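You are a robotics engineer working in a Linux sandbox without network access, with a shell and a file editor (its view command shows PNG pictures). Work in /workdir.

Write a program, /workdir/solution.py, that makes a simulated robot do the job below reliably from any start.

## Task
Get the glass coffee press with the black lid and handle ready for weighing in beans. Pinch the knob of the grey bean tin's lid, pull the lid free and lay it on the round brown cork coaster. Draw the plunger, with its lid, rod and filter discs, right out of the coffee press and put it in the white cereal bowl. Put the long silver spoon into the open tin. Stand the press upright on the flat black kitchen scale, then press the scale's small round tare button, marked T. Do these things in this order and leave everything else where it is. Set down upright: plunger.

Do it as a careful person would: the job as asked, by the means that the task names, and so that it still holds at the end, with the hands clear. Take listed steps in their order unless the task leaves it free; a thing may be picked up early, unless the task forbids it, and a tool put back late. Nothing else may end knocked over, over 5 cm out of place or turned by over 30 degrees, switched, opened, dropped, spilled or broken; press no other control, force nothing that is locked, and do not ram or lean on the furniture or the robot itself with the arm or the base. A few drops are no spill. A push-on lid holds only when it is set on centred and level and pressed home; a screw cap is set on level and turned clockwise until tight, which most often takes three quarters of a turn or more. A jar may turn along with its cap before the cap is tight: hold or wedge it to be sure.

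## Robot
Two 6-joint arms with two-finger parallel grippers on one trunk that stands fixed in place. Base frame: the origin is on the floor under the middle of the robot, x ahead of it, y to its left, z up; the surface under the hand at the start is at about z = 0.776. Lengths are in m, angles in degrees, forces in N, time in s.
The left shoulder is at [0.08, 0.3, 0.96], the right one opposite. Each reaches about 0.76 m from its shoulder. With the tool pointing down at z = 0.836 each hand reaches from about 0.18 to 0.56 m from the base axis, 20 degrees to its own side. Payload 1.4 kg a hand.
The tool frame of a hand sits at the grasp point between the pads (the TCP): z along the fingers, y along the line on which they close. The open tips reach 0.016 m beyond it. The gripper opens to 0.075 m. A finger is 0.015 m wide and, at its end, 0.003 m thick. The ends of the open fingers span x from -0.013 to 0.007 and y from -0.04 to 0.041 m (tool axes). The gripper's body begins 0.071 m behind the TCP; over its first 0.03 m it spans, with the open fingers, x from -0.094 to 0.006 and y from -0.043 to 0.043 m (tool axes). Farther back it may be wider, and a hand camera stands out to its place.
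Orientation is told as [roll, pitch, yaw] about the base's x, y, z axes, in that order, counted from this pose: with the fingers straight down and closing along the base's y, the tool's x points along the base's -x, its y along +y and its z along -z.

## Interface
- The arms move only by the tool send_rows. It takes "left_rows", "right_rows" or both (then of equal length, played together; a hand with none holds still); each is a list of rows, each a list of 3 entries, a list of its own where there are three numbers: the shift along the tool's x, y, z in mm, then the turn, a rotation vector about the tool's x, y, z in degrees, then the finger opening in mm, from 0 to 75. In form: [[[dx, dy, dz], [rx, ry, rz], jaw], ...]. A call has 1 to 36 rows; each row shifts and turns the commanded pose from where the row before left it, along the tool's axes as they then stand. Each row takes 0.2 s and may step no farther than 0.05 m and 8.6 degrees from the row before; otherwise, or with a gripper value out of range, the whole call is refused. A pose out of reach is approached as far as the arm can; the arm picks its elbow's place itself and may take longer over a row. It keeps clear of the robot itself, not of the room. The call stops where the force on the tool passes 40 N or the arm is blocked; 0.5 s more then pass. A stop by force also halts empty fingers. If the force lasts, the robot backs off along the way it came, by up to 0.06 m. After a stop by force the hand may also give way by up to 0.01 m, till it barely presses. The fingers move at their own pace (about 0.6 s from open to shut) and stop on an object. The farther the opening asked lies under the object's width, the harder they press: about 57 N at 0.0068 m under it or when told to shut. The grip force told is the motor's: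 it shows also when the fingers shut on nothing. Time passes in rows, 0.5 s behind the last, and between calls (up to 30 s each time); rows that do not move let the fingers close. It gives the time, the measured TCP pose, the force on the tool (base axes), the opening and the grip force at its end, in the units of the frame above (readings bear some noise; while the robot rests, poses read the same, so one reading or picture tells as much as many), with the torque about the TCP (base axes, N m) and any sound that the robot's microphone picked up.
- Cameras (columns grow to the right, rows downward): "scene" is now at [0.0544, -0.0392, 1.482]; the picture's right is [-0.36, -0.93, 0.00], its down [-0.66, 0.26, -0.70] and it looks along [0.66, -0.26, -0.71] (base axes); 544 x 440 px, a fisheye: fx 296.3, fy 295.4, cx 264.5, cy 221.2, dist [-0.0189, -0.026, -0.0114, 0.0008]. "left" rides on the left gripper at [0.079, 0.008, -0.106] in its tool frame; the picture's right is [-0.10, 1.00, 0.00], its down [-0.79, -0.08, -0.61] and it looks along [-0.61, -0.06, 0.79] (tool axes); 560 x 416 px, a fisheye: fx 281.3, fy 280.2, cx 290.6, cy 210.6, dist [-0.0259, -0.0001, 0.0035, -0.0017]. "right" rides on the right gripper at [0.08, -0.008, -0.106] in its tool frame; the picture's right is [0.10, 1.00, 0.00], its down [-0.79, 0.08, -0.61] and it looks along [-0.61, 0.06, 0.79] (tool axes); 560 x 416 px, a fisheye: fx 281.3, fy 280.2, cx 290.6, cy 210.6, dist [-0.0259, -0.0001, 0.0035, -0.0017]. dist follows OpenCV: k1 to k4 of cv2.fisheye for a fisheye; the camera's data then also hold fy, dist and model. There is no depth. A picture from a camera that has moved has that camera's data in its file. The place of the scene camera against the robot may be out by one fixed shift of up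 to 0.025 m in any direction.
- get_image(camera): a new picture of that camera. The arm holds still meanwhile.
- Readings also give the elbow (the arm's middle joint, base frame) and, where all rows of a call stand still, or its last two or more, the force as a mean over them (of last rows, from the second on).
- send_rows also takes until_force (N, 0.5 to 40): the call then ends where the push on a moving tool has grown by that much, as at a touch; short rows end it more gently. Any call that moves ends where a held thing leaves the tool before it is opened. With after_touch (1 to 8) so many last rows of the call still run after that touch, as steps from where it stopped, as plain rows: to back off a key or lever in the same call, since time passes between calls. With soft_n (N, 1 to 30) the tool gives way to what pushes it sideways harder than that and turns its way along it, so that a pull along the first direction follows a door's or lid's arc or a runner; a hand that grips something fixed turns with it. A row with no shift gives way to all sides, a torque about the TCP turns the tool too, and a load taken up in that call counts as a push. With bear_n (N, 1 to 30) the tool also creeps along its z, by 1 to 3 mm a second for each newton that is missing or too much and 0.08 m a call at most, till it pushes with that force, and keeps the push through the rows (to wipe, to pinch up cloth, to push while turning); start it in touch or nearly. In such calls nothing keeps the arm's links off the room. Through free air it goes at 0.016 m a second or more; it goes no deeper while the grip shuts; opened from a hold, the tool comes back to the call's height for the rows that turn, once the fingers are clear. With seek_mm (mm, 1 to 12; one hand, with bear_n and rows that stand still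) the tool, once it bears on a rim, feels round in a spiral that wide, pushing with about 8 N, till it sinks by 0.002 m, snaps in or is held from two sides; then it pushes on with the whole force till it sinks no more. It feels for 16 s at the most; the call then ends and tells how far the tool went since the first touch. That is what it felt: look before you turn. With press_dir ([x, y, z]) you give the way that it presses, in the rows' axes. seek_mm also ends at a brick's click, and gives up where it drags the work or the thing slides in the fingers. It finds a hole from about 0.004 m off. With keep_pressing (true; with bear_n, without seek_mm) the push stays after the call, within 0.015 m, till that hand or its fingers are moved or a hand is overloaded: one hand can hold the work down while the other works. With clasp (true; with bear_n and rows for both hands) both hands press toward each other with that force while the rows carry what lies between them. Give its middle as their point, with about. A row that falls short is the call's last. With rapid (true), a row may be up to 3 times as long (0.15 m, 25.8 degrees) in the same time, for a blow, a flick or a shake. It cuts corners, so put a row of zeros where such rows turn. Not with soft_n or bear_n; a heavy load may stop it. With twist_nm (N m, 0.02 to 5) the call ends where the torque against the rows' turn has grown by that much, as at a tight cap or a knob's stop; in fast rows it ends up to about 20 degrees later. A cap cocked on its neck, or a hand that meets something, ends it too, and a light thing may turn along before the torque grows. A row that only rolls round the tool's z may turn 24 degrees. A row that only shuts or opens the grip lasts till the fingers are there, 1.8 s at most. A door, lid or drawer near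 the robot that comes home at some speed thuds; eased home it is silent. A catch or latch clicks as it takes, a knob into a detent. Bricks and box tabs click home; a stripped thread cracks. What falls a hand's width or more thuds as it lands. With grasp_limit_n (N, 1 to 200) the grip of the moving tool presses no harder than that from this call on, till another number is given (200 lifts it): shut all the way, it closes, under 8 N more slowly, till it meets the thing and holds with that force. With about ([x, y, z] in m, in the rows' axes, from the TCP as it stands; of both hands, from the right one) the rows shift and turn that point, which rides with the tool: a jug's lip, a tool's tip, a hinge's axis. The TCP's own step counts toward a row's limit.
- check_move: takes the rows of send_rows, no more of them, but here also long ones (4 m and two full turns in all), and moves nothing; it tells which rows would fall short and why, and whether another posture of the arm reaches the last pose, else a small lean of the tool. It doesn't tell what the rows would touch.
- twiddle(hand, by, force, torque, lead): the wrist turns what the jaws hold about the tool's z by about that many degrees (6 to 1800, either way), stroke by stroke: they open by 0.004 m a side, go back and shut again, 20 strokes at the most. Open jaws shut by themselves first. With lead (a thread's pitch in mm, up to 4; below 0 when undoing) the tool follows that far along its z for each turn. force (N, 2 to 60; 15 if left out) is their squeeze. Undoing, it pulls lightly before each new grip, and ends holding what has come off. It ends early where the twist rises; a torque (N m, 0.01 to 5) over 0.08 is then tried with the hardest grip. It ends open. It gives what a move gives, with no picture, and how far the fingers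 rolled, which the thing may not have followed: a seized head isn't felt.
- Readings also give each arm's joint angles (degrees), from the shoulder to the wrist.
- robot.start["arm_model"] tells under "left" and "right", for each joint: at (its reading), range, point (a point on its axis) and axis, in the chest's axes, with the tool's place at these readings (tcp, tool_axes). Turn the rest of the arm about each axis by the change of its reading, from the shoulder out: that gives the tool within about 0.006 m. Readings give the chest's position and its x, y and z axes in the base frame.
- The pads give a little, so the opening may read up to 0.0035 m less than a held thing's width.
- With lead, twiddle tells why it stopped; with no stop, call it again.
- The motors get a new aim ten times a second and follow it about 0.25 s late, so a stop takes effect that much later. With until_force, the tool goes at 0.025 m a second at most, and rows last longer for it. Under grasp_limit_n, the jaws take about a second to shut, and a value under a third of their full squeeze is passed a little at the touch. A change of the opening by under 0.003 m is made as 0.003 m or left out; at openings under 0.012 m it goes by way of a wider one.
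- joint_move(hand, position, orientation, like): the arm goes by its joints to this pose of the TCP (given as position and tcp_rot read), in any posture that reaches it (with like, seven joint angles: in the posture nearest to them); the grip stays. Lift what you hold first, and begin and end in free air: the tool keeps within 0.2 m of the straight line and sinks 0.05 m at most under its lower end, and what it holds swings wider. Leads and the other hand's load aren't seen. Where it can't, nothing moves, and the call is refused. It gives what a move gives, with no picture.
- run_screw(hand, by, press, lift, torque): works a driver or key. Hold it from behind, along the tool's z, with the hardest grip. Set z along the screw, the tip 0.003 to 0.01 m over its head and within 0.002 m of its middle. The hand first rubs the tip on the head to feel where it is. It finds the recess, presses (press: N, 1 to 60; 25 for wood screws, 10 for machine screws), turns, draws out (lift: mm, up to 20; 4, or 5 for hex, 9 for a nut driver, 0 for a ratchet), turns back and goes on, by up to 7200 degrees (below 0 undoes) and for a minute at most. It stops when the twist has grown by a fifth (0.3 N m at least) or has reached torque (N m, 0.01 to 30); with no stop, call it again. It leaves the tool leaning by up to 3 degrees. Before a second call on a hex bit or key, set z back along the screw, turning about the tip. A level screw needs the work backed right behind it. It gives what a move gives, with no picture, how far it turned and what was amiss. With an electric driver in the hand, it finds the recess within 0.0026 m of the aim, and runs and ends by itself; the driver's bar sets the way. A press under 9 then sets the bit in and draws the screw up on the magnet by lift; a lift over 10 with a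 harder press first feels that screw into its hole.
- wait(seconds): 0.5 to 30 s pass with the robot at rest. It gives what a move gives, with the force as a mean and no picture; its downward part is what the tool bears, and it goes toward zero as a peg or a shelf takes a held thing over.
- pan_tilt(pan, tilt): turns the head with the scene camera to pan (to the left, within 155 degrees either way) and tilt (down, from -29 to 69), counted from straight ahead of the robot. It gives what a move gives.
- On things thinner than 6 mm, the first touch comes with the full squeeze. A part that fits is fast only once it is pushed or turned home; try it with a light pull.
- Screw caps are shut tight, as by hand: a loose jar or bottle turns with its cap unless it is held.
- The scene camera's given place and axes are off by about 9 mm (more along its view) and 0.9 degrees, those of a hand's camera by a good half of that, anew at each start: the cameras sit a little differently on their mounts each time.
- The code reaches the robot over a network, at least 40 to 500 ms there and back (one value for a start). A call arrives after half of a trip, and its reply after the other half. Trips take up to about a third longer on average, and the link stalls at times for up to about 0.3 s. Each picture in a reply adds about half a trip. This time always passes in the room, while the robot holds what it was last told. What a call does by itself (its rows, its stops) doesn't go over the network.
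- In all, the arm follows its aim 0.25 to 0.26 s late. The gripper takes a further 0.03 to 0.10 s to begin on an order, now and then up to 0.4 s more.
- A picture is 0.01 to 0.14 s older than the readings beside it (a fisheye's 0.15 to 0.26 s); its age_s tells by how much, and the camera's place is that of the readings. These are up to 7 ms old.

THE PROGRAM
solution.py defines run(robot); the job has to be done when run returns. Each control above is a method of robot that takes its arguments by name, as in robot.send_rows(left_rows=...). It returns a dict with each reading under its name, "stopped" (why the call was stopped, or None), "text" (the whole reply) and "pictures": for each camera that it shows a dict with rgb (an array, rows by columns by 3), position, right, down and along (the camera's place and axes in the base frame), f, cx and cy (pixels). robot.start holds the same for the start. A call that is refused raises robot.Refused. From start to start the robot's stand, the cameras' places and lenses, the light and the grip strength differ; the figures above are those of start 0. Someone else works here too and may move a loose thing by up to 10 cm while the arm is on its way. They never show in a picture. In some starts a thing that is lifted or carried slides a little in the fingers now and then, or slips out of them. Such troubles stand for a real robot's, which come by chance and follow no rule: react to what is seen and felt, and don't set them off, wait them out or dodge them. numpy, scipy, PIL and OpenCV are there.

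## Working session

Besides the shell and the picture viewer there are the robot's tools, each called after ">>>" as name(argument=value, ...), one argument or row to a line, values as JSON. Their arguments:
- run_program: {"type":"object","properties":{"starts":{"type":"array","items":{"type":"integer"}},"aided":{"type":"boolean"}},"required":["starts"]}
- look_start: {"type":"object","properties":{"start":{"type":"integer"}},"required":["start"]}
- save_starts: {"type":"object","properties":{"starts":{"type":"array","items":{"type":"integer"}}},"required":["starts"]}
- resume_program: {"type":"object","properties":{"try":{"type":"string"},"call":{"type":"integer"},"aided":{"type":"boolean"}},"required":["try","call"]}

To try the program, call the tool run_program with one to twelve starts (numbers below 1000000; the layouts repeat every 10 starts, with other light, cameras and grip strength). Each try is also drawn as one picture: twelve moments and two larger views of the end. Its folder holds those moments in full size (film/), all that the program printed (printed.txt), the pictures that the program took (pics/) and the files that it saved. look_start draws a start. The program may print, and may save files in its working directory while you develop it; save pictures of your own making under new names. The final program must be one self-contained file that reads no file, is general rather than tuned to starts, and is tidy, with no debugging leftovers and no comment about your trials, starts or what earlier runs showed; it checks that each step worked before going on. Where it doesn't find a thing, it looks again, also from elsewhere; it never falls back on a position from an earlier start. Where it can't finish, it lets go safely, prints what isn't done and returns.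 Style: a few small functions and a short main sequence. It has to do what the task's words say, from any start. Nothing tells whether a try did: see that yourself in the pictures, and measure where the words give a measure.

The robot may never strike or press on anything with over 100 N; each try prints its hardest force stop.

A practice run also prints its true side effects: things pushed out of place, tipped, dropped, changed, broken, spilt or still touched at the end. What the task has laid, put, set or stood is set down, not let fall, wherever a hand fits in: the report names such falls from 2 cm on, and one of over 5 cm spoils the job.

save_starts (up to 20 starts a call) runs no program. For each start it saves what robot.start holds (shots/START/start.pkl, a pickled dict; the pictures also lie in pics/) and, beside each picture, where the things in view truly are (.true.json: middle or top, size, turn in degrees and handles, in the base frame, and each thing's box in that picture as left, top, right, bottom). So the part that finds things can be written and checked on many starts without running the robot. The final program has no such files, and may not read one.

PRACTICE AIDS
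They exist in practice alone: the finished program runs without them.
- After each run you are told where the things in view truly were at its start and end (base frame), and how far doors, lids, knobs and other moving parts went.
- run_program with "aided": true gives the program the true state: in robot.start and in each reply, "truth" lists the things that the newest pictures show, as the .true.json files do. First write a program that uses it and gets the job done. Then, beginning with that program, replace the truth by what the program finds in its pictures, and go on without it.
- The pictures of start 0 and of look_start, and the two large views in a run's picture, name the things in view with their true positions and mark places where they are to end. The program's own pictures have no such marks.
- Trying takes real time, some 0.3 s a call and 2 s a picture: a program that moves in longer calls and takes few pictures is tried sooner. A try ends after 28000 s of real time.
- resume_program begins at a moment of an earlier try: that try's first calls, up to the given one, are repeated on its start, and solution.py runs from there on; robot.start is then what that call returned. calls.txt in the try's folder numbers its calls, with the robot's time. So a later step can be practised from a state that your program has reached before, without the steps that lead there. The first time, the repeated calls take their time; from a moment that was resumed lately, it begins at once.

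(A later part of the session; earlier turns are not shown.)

>>> run_program(
  starts=[600,601,602,603,604,605,606,607,608,609],
)

```text
start 600: the program ran to its end; ended at 387 s after 172 calls; force stops 0; side effects: none; picture: runs/067_start600/film.png
truly, at the start (base frame, m): bean tin middle [0.44, 0.135, 0.819], turned -94.0 degrees; plunger middle [0.424, -0.085, 0.897], turned -94.0 degrees; cereal bowl middle [0.441, -0.267, 0.808], turned -94.0 degrees; spoon middle [0.529, 0.259, 0.783], turned -94.0 degrees; coffee press middle [0.422, -0.112, 0.861], turned -94.0 degrees; kitchen scale pan top [0.667, -0.032, 0.792], turned -94.0 degrees; kitchen scale tare button middle [0.559, -0.079, 0.793], slid to -0.0 (shut 0.0, open 0.002); coaster middle [0.363, 0.26, 0.777], turned -94.0 degrees; lid middle [0.44, 0.135, 0.872], turned -94.0 degrees; mug middle [0.424, -0.516, 0.822], turned -154.0 degrees; top cutlery unit drawer middle [0.5, -0.415, 0.655], slid to 0.0 (shut 0.0, open 0.437); kettle middle [0.635, -0.443, 0.888], turned -114.0 degrees; kettle base middle [0.648, -0.415, 0.786], turned -114.0 degrees; kettle lid middle [0.647, -0.418, 0.989], turned to -0.0 degrees (shut 0.0, open 82.0); kitchen scale middle [0.649, -0.031, 0.783], turned -94.0 degrees; second cutlery unit drawer middle [0.5, -0.415, 0.526], slid to 0.0 (shut 0.0, open 0.437)
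truly, at the end (base frame, m): bean tin middle [0.439, 0.134, 0.819], turned -94.0 degrees; plunger middle [0.442, -0.266, 0.891], turned -109.0 degrees; cereal bowl middle [0.441, -0.267, 0.808], turned -94.0 degrees; spoon middle [0.468, 0.139, 0.85], turned -156.0 degrees; coffee press middle [0.671, -0.057, 0.879], turned -84.0 degrees; kitchen scale tare button middle [0.559, -0.079, 0.793], slid to -0.0 (shut 0.0, open 0.002); mug middle [0.424, -0.516, 0.822], turned -154.0 degrees; mug middle [0.351, -0.699, 0.822], turned -94.0 degrees; microwave door middle [0.437, -0.796, 0.915], turned to 0.0 degrees (shut 0.0, open 100.0); lid middle [0.367, 0.261, 0.802], turned -74.0 degrees; coaster middle [0.364, 0.26, 0.777], turned -94.0 degrees; kettle switch middle [0.537, -0.426, 0.812], turned to 0.0 degrees (shut 0.0, open 14.0); kettle lid middle [0.647, -0.418, 0.989], turned to -0.0 degrees (shut 0.0, open 82.0)
truly, parts that move: kitchen scale tare button slides from 0 (shut) to 2 (open) mm: -0 at the start, -0 to 2 on the way, -0 at the end; top cutlery unit drawer slides from 0 (shut) to 437 (open) mm: 0 at the start, 0 to 0 on the way, 0 at the end; kettle lid turns from 0 (shut) to 82 (open) degrees: -0 at the start, -0 to -0 on the way, -0 at the end; second cutlery unit drawer slides from 0 (shut) to 437 (open) mm: 0 at the start, 0 to 0 on the way, 0 at the end; microwave door turns from 0 (shut) to 100 (open) degrees: 0 at the start, 0 to 0 on the way, 0 at the end; kettle switch turns from 0 (shut) to 14 (open) degrees: 0 at the start, 0 to 0 on the way, 0 at the end

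start 601: the program ran to its end; ended at 329 s after 173 calls; force stops 0; side effects: none; picture: runs/067_start601/film.png
truly, at the start (base frame, m): bean tin middle [0.505, 0.067, 0.813], turned -95.0 degrees; plunger middle [0.487, -0.153, 0.891], turned -95.0 degrees; cereal bowl middle [0.501, -0.335, 0.802], turned -95.0 degrees; spoon middle [0.596, 0.189, 0.777], turned -95.0 degrees; coffee press middle [0.485, -0.179, 0.854], turned -95.0 degrees; kitchen scale pan top [0.73, -0.103, 0.786], turned -95.0 degrees; coaster middle [0.431, 0.193, 0.771], turned -95.0 degrees; lid middle [0.505, 0.067, 0.866], turned -95.0 degrees; kettle switch middle [0.595, -0.495, 0.806], turned to 0.0 degrees (shut 0.0, open 14.0); mug middle [0.48, -0.584, 0.815], turned -155.0 degrees; top cutlery unit drawer middle [0.558, -0.483, 0.648], slid to 0.0 (shut 0.0, open 0.437); kettle middle [0.692, -0.514, 0.882], turned -115.0 degrees; kettle lid middle [0.705, -0.489, 0.982], turned to -0.0 degrees (shut 0.0, open 82.0); kettle base middle [0.706, -0.486, 0.779], turned -115.0 degrees; kitchen scale middle [0.712, -0.102, 0.777], turned -95.0 degrees; clear plastic bag middle [0.65, 0.586, 0.768], its own corners [[0.515, 0.741, 0.77], [0.527, 0.416, 0.769], [0.785, 0.426, 0.77], [0.772, 0.75, 0.77]], 100% lying open
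truly, at the end (base frame, m): bean tin middle [0.508, 0.068, 0.813], turned -95.0 degrees; plunger middle [0.501, -0.335, 0.884], turned -119.0 degrees; cereal bowl middle [0.501, -0.335, 0.802], turned -95.0 degrees; spoon middle [0.512, 0.098, 0.845], turned -110.0 degrees; coffee press middle [0.737, -0.132, 0.872], turned -85.0 degrees; kitchen scale pan top [0.73, -0.103, 0.786], turned -95.0 degrees; kitchen scale tare button middle [0.622, -0.149, 0.787], slid to -0.0 (shut 0.0, open 0.002); mug middle [0.48, -0.584, 0.815], turned -155.0 degrees; mug middle [0.405, -0.766, 0.815], turned -95.0 degrees; kettle switch middle [0.595, -0.495, 0.806], turned to 0.0 degrees (shut 0.0, open 14.0)
truly, parts that move: kettle switch turns from 0 (shut) to 14 (open) degrees: 0 at the start, 0 to 0 on the way, 0 at the end; top cutlery unit drawer slides from 0 (shut) to 437 (open) mm: 0 at the start, 0 to 0 on the way, 0 at the end; kettle lid turns from 0 (shut) to 82 (open) degrees: -0 at the start, -0 to -0 on the way, -0 at the end; second cutlery unit drawer slides from 0 (shut) to 437 (open) mm: 0 at the start, 0 to 0 on the way, 0 at the end; kitchen scale tare button slides from 0 (shut) to 2 (open) mm: -0 at the start, -0 to 2 on the way, -0 at the end

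start 602: the program ran to its end; ended at 312 s after 174 calls; force stops 0; side effects: none; picture: runs/067_start602/film.png
truly, at the start (base frame, m): bean tin middle [0.474, 0.108, 0.813], turned -94.0 degrees; plunger middle [0.457, -0.111, 0.891], turned -94.0 degrees; cereal bowl middle [0.474, -0.293, 0.802], turned -94.0 degrees; spoon middle [0.564, 0.232, 0.777], turned -94.0 degrees; coffee press middle [0.455, -0.138, 0.854], turned -94.0 degrees; kitchen scale pan top [0.7, -0.059, 0.786], turned -94.0 degrees; kitchen scale tare button middle [0.592, -0.106, 0.787], slid to -0.0 (shut 0.0, open 0.002); coaster middle [0.399, 0.234, 0.771], turned -94.0 degrees; lid middle [0.474, 0.108, 0.866], turned -94.0 degrees; mug middle [0.455, -0.542, 0.815], turned -154.0 degrees; top cutlery unit drawer middle [0.532, -0.441, 0.649], slid to 0.0 (shut 0.0, open 0.437); kettle middle [0.666, -0.471, 0.882], turned -114.0 degrees; kettle lid middle [0.678, -0.445, 0.982], turned to -0.0 degrees (shut 0.0, open 82.0); kettle base middle [0.679, -0.442, 0.779], turned -114.0 degrees; kitchen scale middle [0.682, -0.058, 0.777], turned -94.0 degrees; clear plastic bag middle [0.614, 0.629, 0.769], its own corners [[0.478, 0.782, 0.77], [0.493, 0.458, 0.769], [0.75, 0.47, 0.771], [0.735, 0.794, 0.77]], 100% lying open
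truly, at the end (base frame, m): bean tin middle [0.476, 0.111, 0.813], turned -94.0 degrees; plunger middle [0.474, -0.293, 0.884], turned -120.0 degrees; cereal bowl middle [0.474, -0.293, 0.802], turned -94.0 degrees; spoon middle [0.504, 0.117, 0.844], turned -163.0 degrees; coffee press middle [0.705, -0.086, 0.872], turned -85.0 degrees; kitchen scale tare button middle [0.592, -0.106, 0.787], slid to -0.0 (shut 0.0, open 0.002); mug middle [0.455, -0.542, 0.815], turned -154.0 degrees; mug middle [0.381, -0.725, 0.815], turned -94.0 degrees; microwave door middle [0.467, -0.823, 0.909], turned to 0.0 degrees (shut 0.0, open 100.0); kettle switch middle [0.568, -0.453, 0.806], turned to 0.0 degrees (shut 0.0, open 14.0); lid middle [0.4, 0.235, 0.796], turned -73.0 degrees
truly, parts that move: kitchen scale tare button slides from 0 (shut) to 2 (open) mm: -0 at the start, -0 to 2 on the way, -0 at the end; top cutlery unit drawer slides from 0 (shut) to 437 (open) mm: 0 at the start, 0 to 0 on the way, 0 at the end; kettle lid turns from 0 (shut) to 82 (open) degrees: -0 at the start, -0 to -0 on the way, -0 at the end; second cutlery unit drawer slides from 0 (shut) to 437 (open) mm: 0 at the start, 0 to 0 on the way, 0 at the end; microwave door turns from 0 (shut) to 100 (open) degrees: 0 at the start, 0 to 0 on the way, 0 at the end; kettle switch turns from 0 (shut) to 14 (open) degrees: 0 at the start, 0 to 0 on the way, 0 at the end

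start 603: the program ran to its end; ended at 320 s after 175 calls; force stops 0; side effects: none; picture: runs/067_start603/film.png
truly, at the start (base frame, m): bean tin middle [0.472, 0.111, 0.825], turned -96.0 degrees; plunger middle [0.451, -0.108, 0.903], turned -96.0 degrees; cereal bowl middle [0.463, -0.29, 0.814], turned -96.0 degrees; spoon middle [0.564, 0.233, 0.789], turned -96.0 degrees; coffee press middle [0.448, -0.135, 0.866], turned -96.0 degrees; kitchen scale pan top [0.694, -0.062, 0.798], turned -96.0 degrees; kitchen scale tare button middle [0.585, -0.106, 0.799], slid to -0.0 (shut 0.0, open 0.002); coaster middle [0.399, 0.239, 0.783], turned -96.0 degrees; lid middle [0.472, 0.111, 0.878], turned -96.0 degrees; mug middle [0.438, -0.539, 0.827], turned -156.0 degrees; top cutlery unit drawer middle [0.517, -0.44, 0.661], slid to 0.0 (shut 0.0, open 0.437); kettle middle [0.651, -0.472, 0.894], turned -116.0 degrees; kettle base middle [0.665, -0.444, 0.791], turned -116.0 degrees; kettle lid middle [0.664, -0.447, 0.994], turned to -0.0 degrees (shut 0.0, open 82.0); kitchen scale middle [0.676, -0.06, 0.789], turned -96.0 degrees; second cutlery unit drawer middle [0.517, -0.44, 0.531], slid to 0.0 (shut 0.0, open 0.437)
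truly, at the end (base frame, m): bean tin middle [0.473, 0.112, 0.825], turned -96.0 degrees; plunger middle [0.463, -0.29, 0.896], turned -119.0 degrees; cereal bowl middle [0.463, -0.29, 0.814], turned -96.0 degrees; spoon middle [0.5, 0.123, 0.856], turned -143.0 degrees; coffee press middle [0.704, -0.087, 0.884], turned -86.0 degrees; kitchen scale tare button middle [0.585, -0.106, 0.799], slid to -0.0 (shut 0.0, open 0.002); mug middle [0.438, -0.539, 0.827], turned -156.0 degrees; mug middle [0.36, -0.72, 0.827], turned -96.0 degrees; kettle switch middle [0.554, -0.452, 0.818], turned to 0.0 degrees (shut 0.0, open 14.0); microwave door middle [0.444, -0.82, 0.921], turned to 0.0 degrees (shut 0.0, open 100.0); lid middle [0.402, 0.238, 0.808], turned -75.0 degrees; coaster middle [0.4, 0.238, 0.783], turned -95.0 degrees; kettle lid middle [0.664, -0.447, 0.994], turned to -0.0 degrees (shut 0.0, open 82.0)
truly, parts that move: kitchen scale tare button slides from 0 (shut) to 2 (open) mm: -0 at the start, -0 to 2 on the way, -0 at the end; top cutlery unit drawer slides from 0 (shut) to 437 (open) mm: 0 at the start, 0 to 0 on the way, 0 at the end; kettle lid turns from 0 (shut) to 82 (open) degrees: -0 at the start, -0 to -0 on the way, -0 at the end; second cutlery unit drawer slides from 0 (shut) to 437 (open) mm: 0 at the start, 0 to 0 on the way, 0 at the end; microwave door turns from 0 (shut) to 100 (open) degrees: 0 at the start, 0 to 0 on the way, 0 at the end; kettle switch turns from 0 (shut) to 14 (open) degrees: 0 at the start, 0 to 0 on the way, 0 at the end

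start 604: the program ran to its end; ended at 351 s after 174 calls; force stops 0; side effects: none; picture: runs/067_start604/film.png
truly, at the start (base frame, m): bean tin middle [0.493, 0.105, 0.809], turned -90.0 degrees; plunger middle [0.494, -0.115, 0.888], turned -90.0 degrees; cereal bowl middle [0.525, -0.295, 0.798], turned -90.0 degrees; spoon middle [0.573, 0.236, 0.773], turned -90.0 degrees; coffee press middle [0.494, -0.142, 0.851], turned -90.0 degrees; kitchen scale pan top [0.732, -0.044, 0.782], turned -90.0 degrees; kitchen scale tare button middle [0.628, -0.099, 0.783], slid to -0.0 (shut 0.0, open 0.002); coaster middle [0.408, 0.225, 0.767], turned -90.0 degrees; lid middle [0.493, 0.105, 0.862], turned -90.0 degrees; mug middle [0.526, -0.545, 0.812], turned -150.0 degrees; top cutlery unit drawer middle [0.594, -0.438, 0.645], slid to 0.0 (shut 0.0, open 0.437); kettle middle [0.731, -0.457, 0.878], turned -110.0 degrees; kettle lid middle [0.741, -0.43, 0.979], turned to -0.0 degrees (shut 0.0, open 82.0); kettle base middle [0.741, -0.427, 0.776], turned -110.0 degrees; clear plastic bag middle [0.591, 0.635, 0.765], its own corners [[0.443, 0.778, 0.766], [0.484, 0.455, 0.766], [0.74, 0.488, 0.767], [0.699, 0.81, 0.766]], 100% lying open; kitchen scale middle [0.714, -0.044, 0.773], turned -90.0 degrees
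truly, at the end (base frame, m): bean tin middle [0.494, 0.106, 0.809], turned -91.0 degrees; plunger middle [0.525, -0.295, 0.881], turned -120.0 degrees; cereal bowl middle [0.525, -0.295, 0.798], turned -90.0 degrees; spoon middle [0.522, 0.112, 0.84], turned -154.0 degrees; coffee press middle [0.74, -0.069, 0.869], turned -80.0 degrees; kitchen scale tare button middle [0.628, -0.099, 0.783], slid to -0.0 (shut 0.0, open 0.002); mug middle [0.526, -0.545, 0.812], turned -150.0 degrees; mug middle [0.466, -0.733, 0.812], turned -90.0 degrees; lid middle [0.409, 0.225, 0.792], turned -71.0 degrees
truly, parts that move: kitchen scale tare button slides from 0 (shut) to 2 (open) mm: -0 at the start, -0 to 2 on the way, -0 at the end; top cutlery unit drawer slides from 0 (shut) to 437 (open) mm: 0 at the start, 0 to 0 on the way, 0 at the end; kettle lid turns from 0 (shut) to 82 (open) degrees: -0 at the start, -0 to -0 on the way, -0 at the end; kettle switch turns from 0 (shut) to 14 (open) degrees: 0 at the start, 0 to 0 on the way, 0 at the end; second cutlery unit drawer slides from 0 (shut) to 437 (open) mm: 0 at the start, 0 to 0 on the way, 0 at the end

start 605: the program ran to its end; ended at 367 s after 194 calls; force stops 0; side effects: none; picture: runs/067_start605/film.png
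truly, at the start (base frame, m): bean tin middle [0.446, 0.091, 0.82], turned -91.0 degrees; plunger middle [0.441, -0.129, 0.899], turned -91.0 degrees; cereal bowl middle [0.467, -0.309, 0.809], turned -91.0 degrees; spoon middle [0.529, 0.219, 0.784], turned -91.0 degrees; coffee press middle [0.441, -0.155, 0.862], turned -91.0 degrees; kitchen scale pan top [0.681, -0.064, 0.793], turned -91.0 degrees; coaster middle [0.364, 0.213, 0.778], turned -91.0 degrees; lid middle [0.446, 0.091, 0.873], turned -91.0 degrees; kettle switch middle [0.57, -0.464, 0.813], turned to 0.0 degrees (shut 0.0, open 14.0); mug middle [0.462, -0.559, 0.823], turned -151.0 degrees; top cutlery unit drawer middle [0.533, -0.454, 0.656], slid to 0.0 (shut 0.0, open 0.437); kettle middle [0.669, -0.477, 0.889], turned -111.0 degrees; kettle base middle [0.68, -0.447, 0.787], turned -111.0 degrees; kettle lid middle [0.68, -0.451, 0.99], turned to -0.0 degrees (shut 0.0, open 82.0); kitchen scale middle [0.663, -0.064, 0.784], turned -91.0 degrees; clear plastic bag middle [0.558, 0.618, 0.776], its own corners [[0.414, 0.765, 0.778], [0.446, 0.442, 0.777], [0.703, 0.467, 0.778], [0.671, 0.79, 0.777]], 100% lying open
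truly, at the end (base frame, m): bean tin middle [0.447, 0.094, 0.82], turned -91.0 degrees; plunger middle [0.468, -0.309, 0.892], turned -119.0 degrees; cereal bowl middle [0.467, -0.309, 0.809], turned -91.0 degrees; spoon middle [0.476, 0.093, 0.852], turned -167.0 degrees; coffee press middle [0.689, -0.089, 0.88], turned -82.0 degrees; kitchen scale tare button middle [0.576, -0.117, 0.795], slid to -0.0 (shut 0.0, open 0.002); mug middle [0.462, -0.559, 0.823], turned -151.0 degrees; mug middle [0.397, -0.746, 0.823], turned -91.0 degrees; lid middle [0.367, 0.213, 0.803], turned -82.0 degrees; coaster middle [0.364, 0.213, 0.778], turned -91.0 degrees; kettle switch middle [0.57, -0.464, 0.813], turned to 0.0 degrees (shut 0.0, open 14.0); clear plastic bag middle [0.558, 0.618, 0.776], its own corners [[0.414, 0.765, 0.778], [0.446, 0.442, 0.777], [0.703, 0.467, 0.778], [0.671, 0.79, 0.777]], 100% lying open; microwave door middle [0.488, -0.839, 0.916], turned to 0.0 degrees (shut 0.0, open 100.0)
truly, parts that move: kettle switch turns from 0 (shut) to 14 (open) degrees: 0 at the start, 0 to 0 on the way, 0 at the end; top cutlery unit drawer slides from 0 (shut) to 437 (open) mm: 0 at the start, 0 to 0 on the way, 0 at the end; kettle lid turns from 0 (shut) to 82 (open) degrees: -0 at the start, -0 to -0 on the way, -0 at the end; second cutlery unit drawer slides from 0 (shut) to 437 (open) mm: 0 at the start, 0 to 0 on the way, 0 at the end; microwave door turns from 0 (shut) to 100 (open) degrees: 0 at the start, 0 to 0 on the way, 0 at the end; kitchen scale tare button slides from 0 (shut) to 2 (open) mm: -0 at the start, -0 to 2 on the way, -0 at the end

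start 606: the program ran to its end; ended at 350 s after 172 calls; force stops 0; side effects: none; picture: runs/067_start606/film.png
truly, at the start (base frame, m): bean tin middle [0.435, 0.138, 0.816], turned -91.0 degrees; plunger middle [0.43, -0.082, 0.894], turned -91.0 degrees; cereal bowl middle [0.456, -0.262, 0.805], turned -91.0 degrees; spoon middle [0.518, 0.267, 0.78], turned -91.0 degrees; coffee press middle [0.429, -0.108, 0.857], turned -91.0 degrees; kitchen scale pan top [0.669, -0.017, 0.789], turned -91.0 degrees; kitchen scale tare button middle [0.564, -0.07, 0.79], slid to -0.0 (shut 0.0, open 0.002); coaster middle [0.352, 0.26, 0.774], turned -91.0 degrees; lid middle [0.435, 0.138, 0.869], turned -91.0 degrees; mug middle [0.45, -0.512, 0.818], turned -151.0 degrees; top cutlery unit drawer middle [0.522, -0.407, 0.652], slid to 0.0 (shut 0.0, open 0.437); kettle middle [0.658, -0.429, 0.885], turned -111.0 degrees; kettle lid middle [0.668, -0.403, 0.986], turned to -0.0 degrees (shut 0.0, open 82.0); kettle base middle [0.669, -0.4, 0.782], turned -111.0 degrees; kitchen scale middle [0.651, -0.016, 0.78], turned -91.0 degrees; mug middle [0.386, -0.699, 0.818], turned -91.0 degrees
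truly, at the end (base frame, m): bean tin middle [0.435, 0.138, 0.816], turned -91.0 degrees; plunger middle [0.457, -0.262, 0.888], turned -118.0 degrees; cereal bowl middle [0.456, -0.262, 0.805], turned -91.0 degrees; spoon middle [0.462, 0.136, 0.847], turned -180.0 degrees; coffee press middle [0.681, -0.046, 0.875], turned -82.0 degrees; kitchen scale tare button middle [0.564, -0.07, 0.79], slid to -0.0 (shut 0.0, open 0.002); mug middle [0.45, -0.512, 0.818], turned -151.0 degrees; mug middle [0.386, -0.699, 0.818], turned -91.0 degrees; lid middle [0.355, 0.26, 0.799], turned -72.0 degrees; microwave door middle [0.477, -0.792, 0.912], turned to 0.0 degrees (shut 0.0, open 100.0); coaster middle [0.354, 0.259, 0.774], turned -91.0 degrees; kettle switch middle [0.559, -0.417, 0.809], turned to 0.0 degrees (shut 0.0, open 14.0)
truly, parts that move: kitchen scale tare button slides from 0 (shut) to 2 (open) mm: -0 at the start, -0 to 2 on the way, -0 at the end; top cutlery unit drawer slides from 0 (shut) to 437 (open) mm: 0 at the start, 0 to 0 on the way, 0 at the end; kettle lid turns from 0 (shut) to 82 (open) degrees: -0 at the start, -0 to -0 on the way, -0 at the end; microwave door turns from 0 (shut) to 100 (open) degrees: 0 at the start, 0 to 0 on the way, 0 at the end; kettle switch turns from 0 (shut) to 14 (open) degrees: 0 at the start, 0 to 0 on the way, 0 at the end

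start 607: the program ran to its end; ended at 359 s after 175 calls; force stops 0; side effects: none; picture: runs/067_start607/film.png
truly, at the start (base frame, m): bean tin middle [0.494, 0.117, 0.821], turned -88.0 degrees; plunger middle [0.502, -0.103, 0.9], turned -88.0 degrees; cereal bowl middle [0.538, -0.282, 0.81], turned -88.0 degrees; spoon middle [0.57, 0.25, 0.785], turned -88.0 degrees; coffee press middle [0.503, -0.13, 0.863], turned -88.0 degrees; kitchen scale pan top [0.737, -0.025, 0.794], turned -88.0 degrees; kitchen scale tare button middle [0.635, -0.083, 0.795], slid to -0.0 (shut 0.0, open 0.002); coaster middle [0.405, 0.234, 0.779], turned -88.0 degrees; lid middle [0.494, 0.117, 0.874], turned -88.0 degrees; mug middle [0.546, -0.532, 0.824], turned -148.0 degrees; top cutlery unit drawer middle [0.612, -0.423, 0.657], slid to 0.0 (shut 0.0, open 0.437); kettle middle [0.749, -0.437, 0.89], turned -108.0 degrees; kettle base middle [0.759, -0.407, 0.788], turned -108.0 degrees; kettle lid middle [0.758, -0.411, 0.991], turned to -0.0 degrees (shut 0.0, open 82.0); clear plastic bag middle [0.576, 0.649, 0.777], its own corners [[0.423, 0.787, 0.778], [0.474, 0.466, 0.778], [0.729, 0.507, 0.779], [0.678, 0.828, 0.778]], 100% lying open; mug middle [0.493, -0.722, 0.824], turned -88.0 degrees
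truly, at the end (base frame, m): bean tin middle [0.498, 0.119, 0.821], turned -87.0 degrees; plunger middle [0.537, -0.281, 0.893], turned -118.0 degrees; cereal bowl middle [0.538, -0.282, 0.81], turned -88.0 degrees; spoon middle [0.527, 0.129, 0.854], turned -151.0 degrees; coffee press middle [0.742, -0.049, 0.881], turned -89.0 degrees; kitchen scale tare button middle [0.635, -0.083, 0.795], slid to -0.0 (shut 0.0, open 0.002); mug middle [0.493, -0.722, 0.824], turned -88.0 degrees; lid middle [0.408, 0.235, 0.804], turned -88.0 degrees; mug middle [0.546, -0.532, 0.824], turned -148.0 degrees; coaster middle [0.405, 0.234, 0.779], turned -88.0 degrees
truly, parts that move: kitchen scale tare button slides from 0 (shut) to 2 (open) mm: -0 at the start, -0 to 2 on the way, -0 at the end; top cutlery unit drawer slides from 0 (shut) to 437 (open) mm: 0 at the start, 0 to 0 on the way, 0 at the end; kettle lid turns from 0 (shut) to 82 (open) degrees: -0 at the start, -0 to -0 on the way, -0 at the end; second cutlery unit drawer slides from 0 (shut) to 437 (open) mm: 0 at the start, 0 to 0 on the way, 0 at the end; kettle switch turns from 0 (shut) to 14 (open) degrees: 0 at the start, 0 to 0 on the way, 0 at the end

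start 608: the program ran to its end; ended at 338 s after 178 calls; force stops 0; side effects: none; picture: runs/067_start608/film.png
truly, at the start (base frame, m): bean tin middle [0.48, 0.066, 0.817], turned -95.0 degrees; plunger middle [0.462, -0.154, 0.895], turned -95.0 degrees; cereal bowl middle [0.478, -0.335, 0.806], turned -95.0 degrees; spoon middle [0.57, 0.189, 0.78], turned -95.0 degrees; coffee press middle [0.46, -0.18, 0.858], turned -95.0 degrees; kitchen scale pan top [0.705, -0.103, 0.79], turned -95.0 degrees; coaster middle [0.405, 0.192, 0.775], turned -95.0 degrees; lid middle [0.48, 0.066, 0.87], turned -95.0 degrees; mug middle [0.458, -0.585, 0.819], turned -155.0 degrees; top cutlery unit drawer middle [0.535, -0.484, 0.652], slid to 0.0 (shut 0.0, open 0.437); clear plastic bag middle [0.622, 0.585, 0.772], its own corners [[0.487, 0.74, 0.774], [0.5, 0.415, 0.773], [0.758, 0.426, 0.774], [0.744, 0.751, 0.774]], 100% lying open; kettle middle [0.669, -0.514, 0.885], turned -115.0 degrees; kettle lid middle [0.681, -0.489, 0.986], turned to -0.0 degrees (shut 0.0, open 82.0); kettle base middle [0.682, -0.486, 0.783], turned -115.0 degrees; kitchen scale middle [0.687, -0.102, 0.781], turned -95.0 degrees
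truly, at the end (base frame, m): bean tin middle [0.48, 0.066, 0.817], turned -94.0 degrees; plunger middle [0.477, -0.335, 0.888], turned -111.0 degrees; cereal bowl middle [0.478, -0.335, 0.806], turned -95.0 degrees; spoon middle [0.503, 0.083, 0.847], turned -135.0 degrees; coffee press middle [0.714, -0.129, 0.876], turned -85.0 degrees; kitchen scale tare button middle [0.597, -0.15, 0.791], slid to -0.0 (shut 0.0, open 0.002); mug middle [0.458, -0.585, 0.819], turned -155.0 degrees; mug middle [0.383, -0.767, 0.819], turned -95.0 degrees; kettle switch middle [0.572, -0.496, 0.81], turned to 0.0 degrees (shut 0.0, open 14.0); lid middle [0.406, 0.192, 0.799], turned -84.0 degrees
truly, parts that move: top cutlery unit drawer slides from 0 (shut) to 437 (open) mm: 0 at the start, 0 to 0 on the way, 0 at the end; kettle lid turns from 0 (shut) to 82 (open) degrees: -0 at the start, -0 to -0 on the way, -0 at the end; kettle switch turns from 0 (shut) to 14 (open) degrees: 0 at the start, 0 to 0 on the way, 0 at the end; kitchen scale tare button slides from 0 (shut) to 2 (open) mm: -0 at the start, -0 to 2 on the way, -0 at the end; second cutlery unit drawer slides from 0 (shut) to 437 (open) mm: 0 at the start, 0 to 0 on the way, 0 at the end

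start 609: the program ran to its end; ended at 361 s after 174 calls; force stops 0; side effects: none; picture: runs/067_start609/film.png
truly, at the start (base frame, m): bean tin middle [0.456, 0.112, 0.815], turned -97.0 degrees; plunger middle [0.43, -0.107, 0.893], turned -97.0 degrees; cereal bowl middle [0.438, -0.289, 0.804], turned -97.0 degrees; spoon middle [0.551, 0.231, 0.779], turned -97.0 degrees; coffee press middle [0.427, -0.133, 0.857], turned -97.0 degrees; kitchen scale pan top [0.674, -0.066, 0.788], turned -97.0 degrees; kitchen scale tare button middle [0.565, -0.108, 0.789], slid to -0.0 (shut 0.0, open 0.002); coaster middle [0.386, 0.241, 0.773], turned -97.0 degrees; lid middle [0.456, 0.112, 0.868], turned -97.0 degrees; kettle switch middle [0.526, -0.453, 0.808], turned to 0.0 degrees (shut 0.0, open 14.0); mug middle [0.408, -0.537, 0.818], turned -157.0 degrees; kettle middle [0.622, -0.475, 0.884], turned -117.0 degrees; top cutlery unit drawer middle [0.489, -0.44, 0.651], slid to 0.0 (shut 0.0, open 0.437); kettle lid middle [0.636, -0.45, 0.985], turned to -0.0 degrees (shut 0.0, open 82.0); kettle base middle [0.637, -0.447, 0.782], turned -117.0 degrees; kitchen scale middle [0.657, -0.063, 0.779], turned -97.0 degrees
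truly, at the end (base frame, m): bean tin middle [0.458, 0.112, 0.815], turned -96.0 degrees; plunger middle [0.439, -0.289, 0.887], turned -120.0 degrees; cereal bowl middle [0.438, -0.289, 0.804], turned -97.0 degrees; spoon middle [0.485, 0.117, 0.846], turned -166.0 degrees; coffee press middle [0.681, -0.093, 0.875], turned -87.0 degrees; kitchen scale tare button middle [0.565, -0.108, 0.789], slid to -0.0 (shut 0.0, open 0.002); mug middle [0.408, -0.537, 0.818], turned -157.0 degrees; mug middle [0.326, -0.716, 0.818], turned -97.0 degrees; microwave door middle [0.408, -0.818, 0.911], turned to 0.0 degrees (shut 0.0, open 100.0); kettle switch middle [0.526, -0.453, 0.808], turned to 0.0 degrees (shut 0.0, open 14.0); kettle lid middle [0.636, -0.45, 0.985], turned to -0.0 degrees (shut 0.0, open 82.0); lid middle [0.388, 0.241, 0.798], turned -77.0 degrees; coaster middle [0.387, 0.241, 0.773], turned -97.0 degrees; kettle middle [0.622, -0.475, 0.884], turned -117.0 degrees
truly, parts that move: kitchen scale tare button slides from 0 (shut) to 2 (open) mm: -0 at the start, -0 to 2 on the way, -0 at the end; kettle switch turns from 0 (shut) to 14 (open) degrees: 0 at the start, 0 to 0 on the way, 0 at the end; top cutlery unit drawer slides from 0 (shut) to 437 (open) mm: 0 at the start, 0 to 0 on the way, 0 at the end; kettle lid turns from 0 (shut) to 82 (open) degrees: -0 at the start, -0 to -0 on the way, -0 at the end; microwave door turns from 0 (shut) to 100 (open) degrees: 0 at the start, 0 to 0 on the way, 0 at the end; second cutlery unit drawer slides from 0 (shut) to 437 (open) mm: 0 at the start, 0 to 0 on the way, 0 at the end
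```

```bash
cd /workdir && wc -c runs/067_*/printed.txt | tail -11; cat > dev/ends.py <<'E'
import cv2,glob,sys,numpy as np
ims=[]
for d in sorted(glob.glob(f'runs/{sys.argv[1]}_*')):
    im=cv2.imread(sorted(glob.glob(d+'/film/*'))[-1])[90:330,150:490]; im=cv2.resize(im,None,fx=1.4,fy=1.4,interpolation=cv2.INTER_CUBIC)
    cv2.putText(im,d[-4:],(5,20),0,.7,(0,255,255),2); ims.append(im)
while len(ims)%4: ims.append(0*ims[0])
cv2.imwrite('tmp/m.png',np.vstack([np.hstack(ims[i:i+4]) for i in range(0,len(ims),4)]))
E
python dev/ends.py 067
```

```text
0 runs/067_start600/printed.txt
0 runs/067_start601/printed.txt
0 runs/067_start602/printed.txt
0 runs/067_start603/printed.txt
0 runs/067_start604/printed.txt
0 runs/067_start605/printed.txt
0 runs/067_start606/printed.txt
0 runs/067_start607/printed.txt
0 runs/067_start608/printed.txt
0 runs/067_start609/printed.txt
0 total
```

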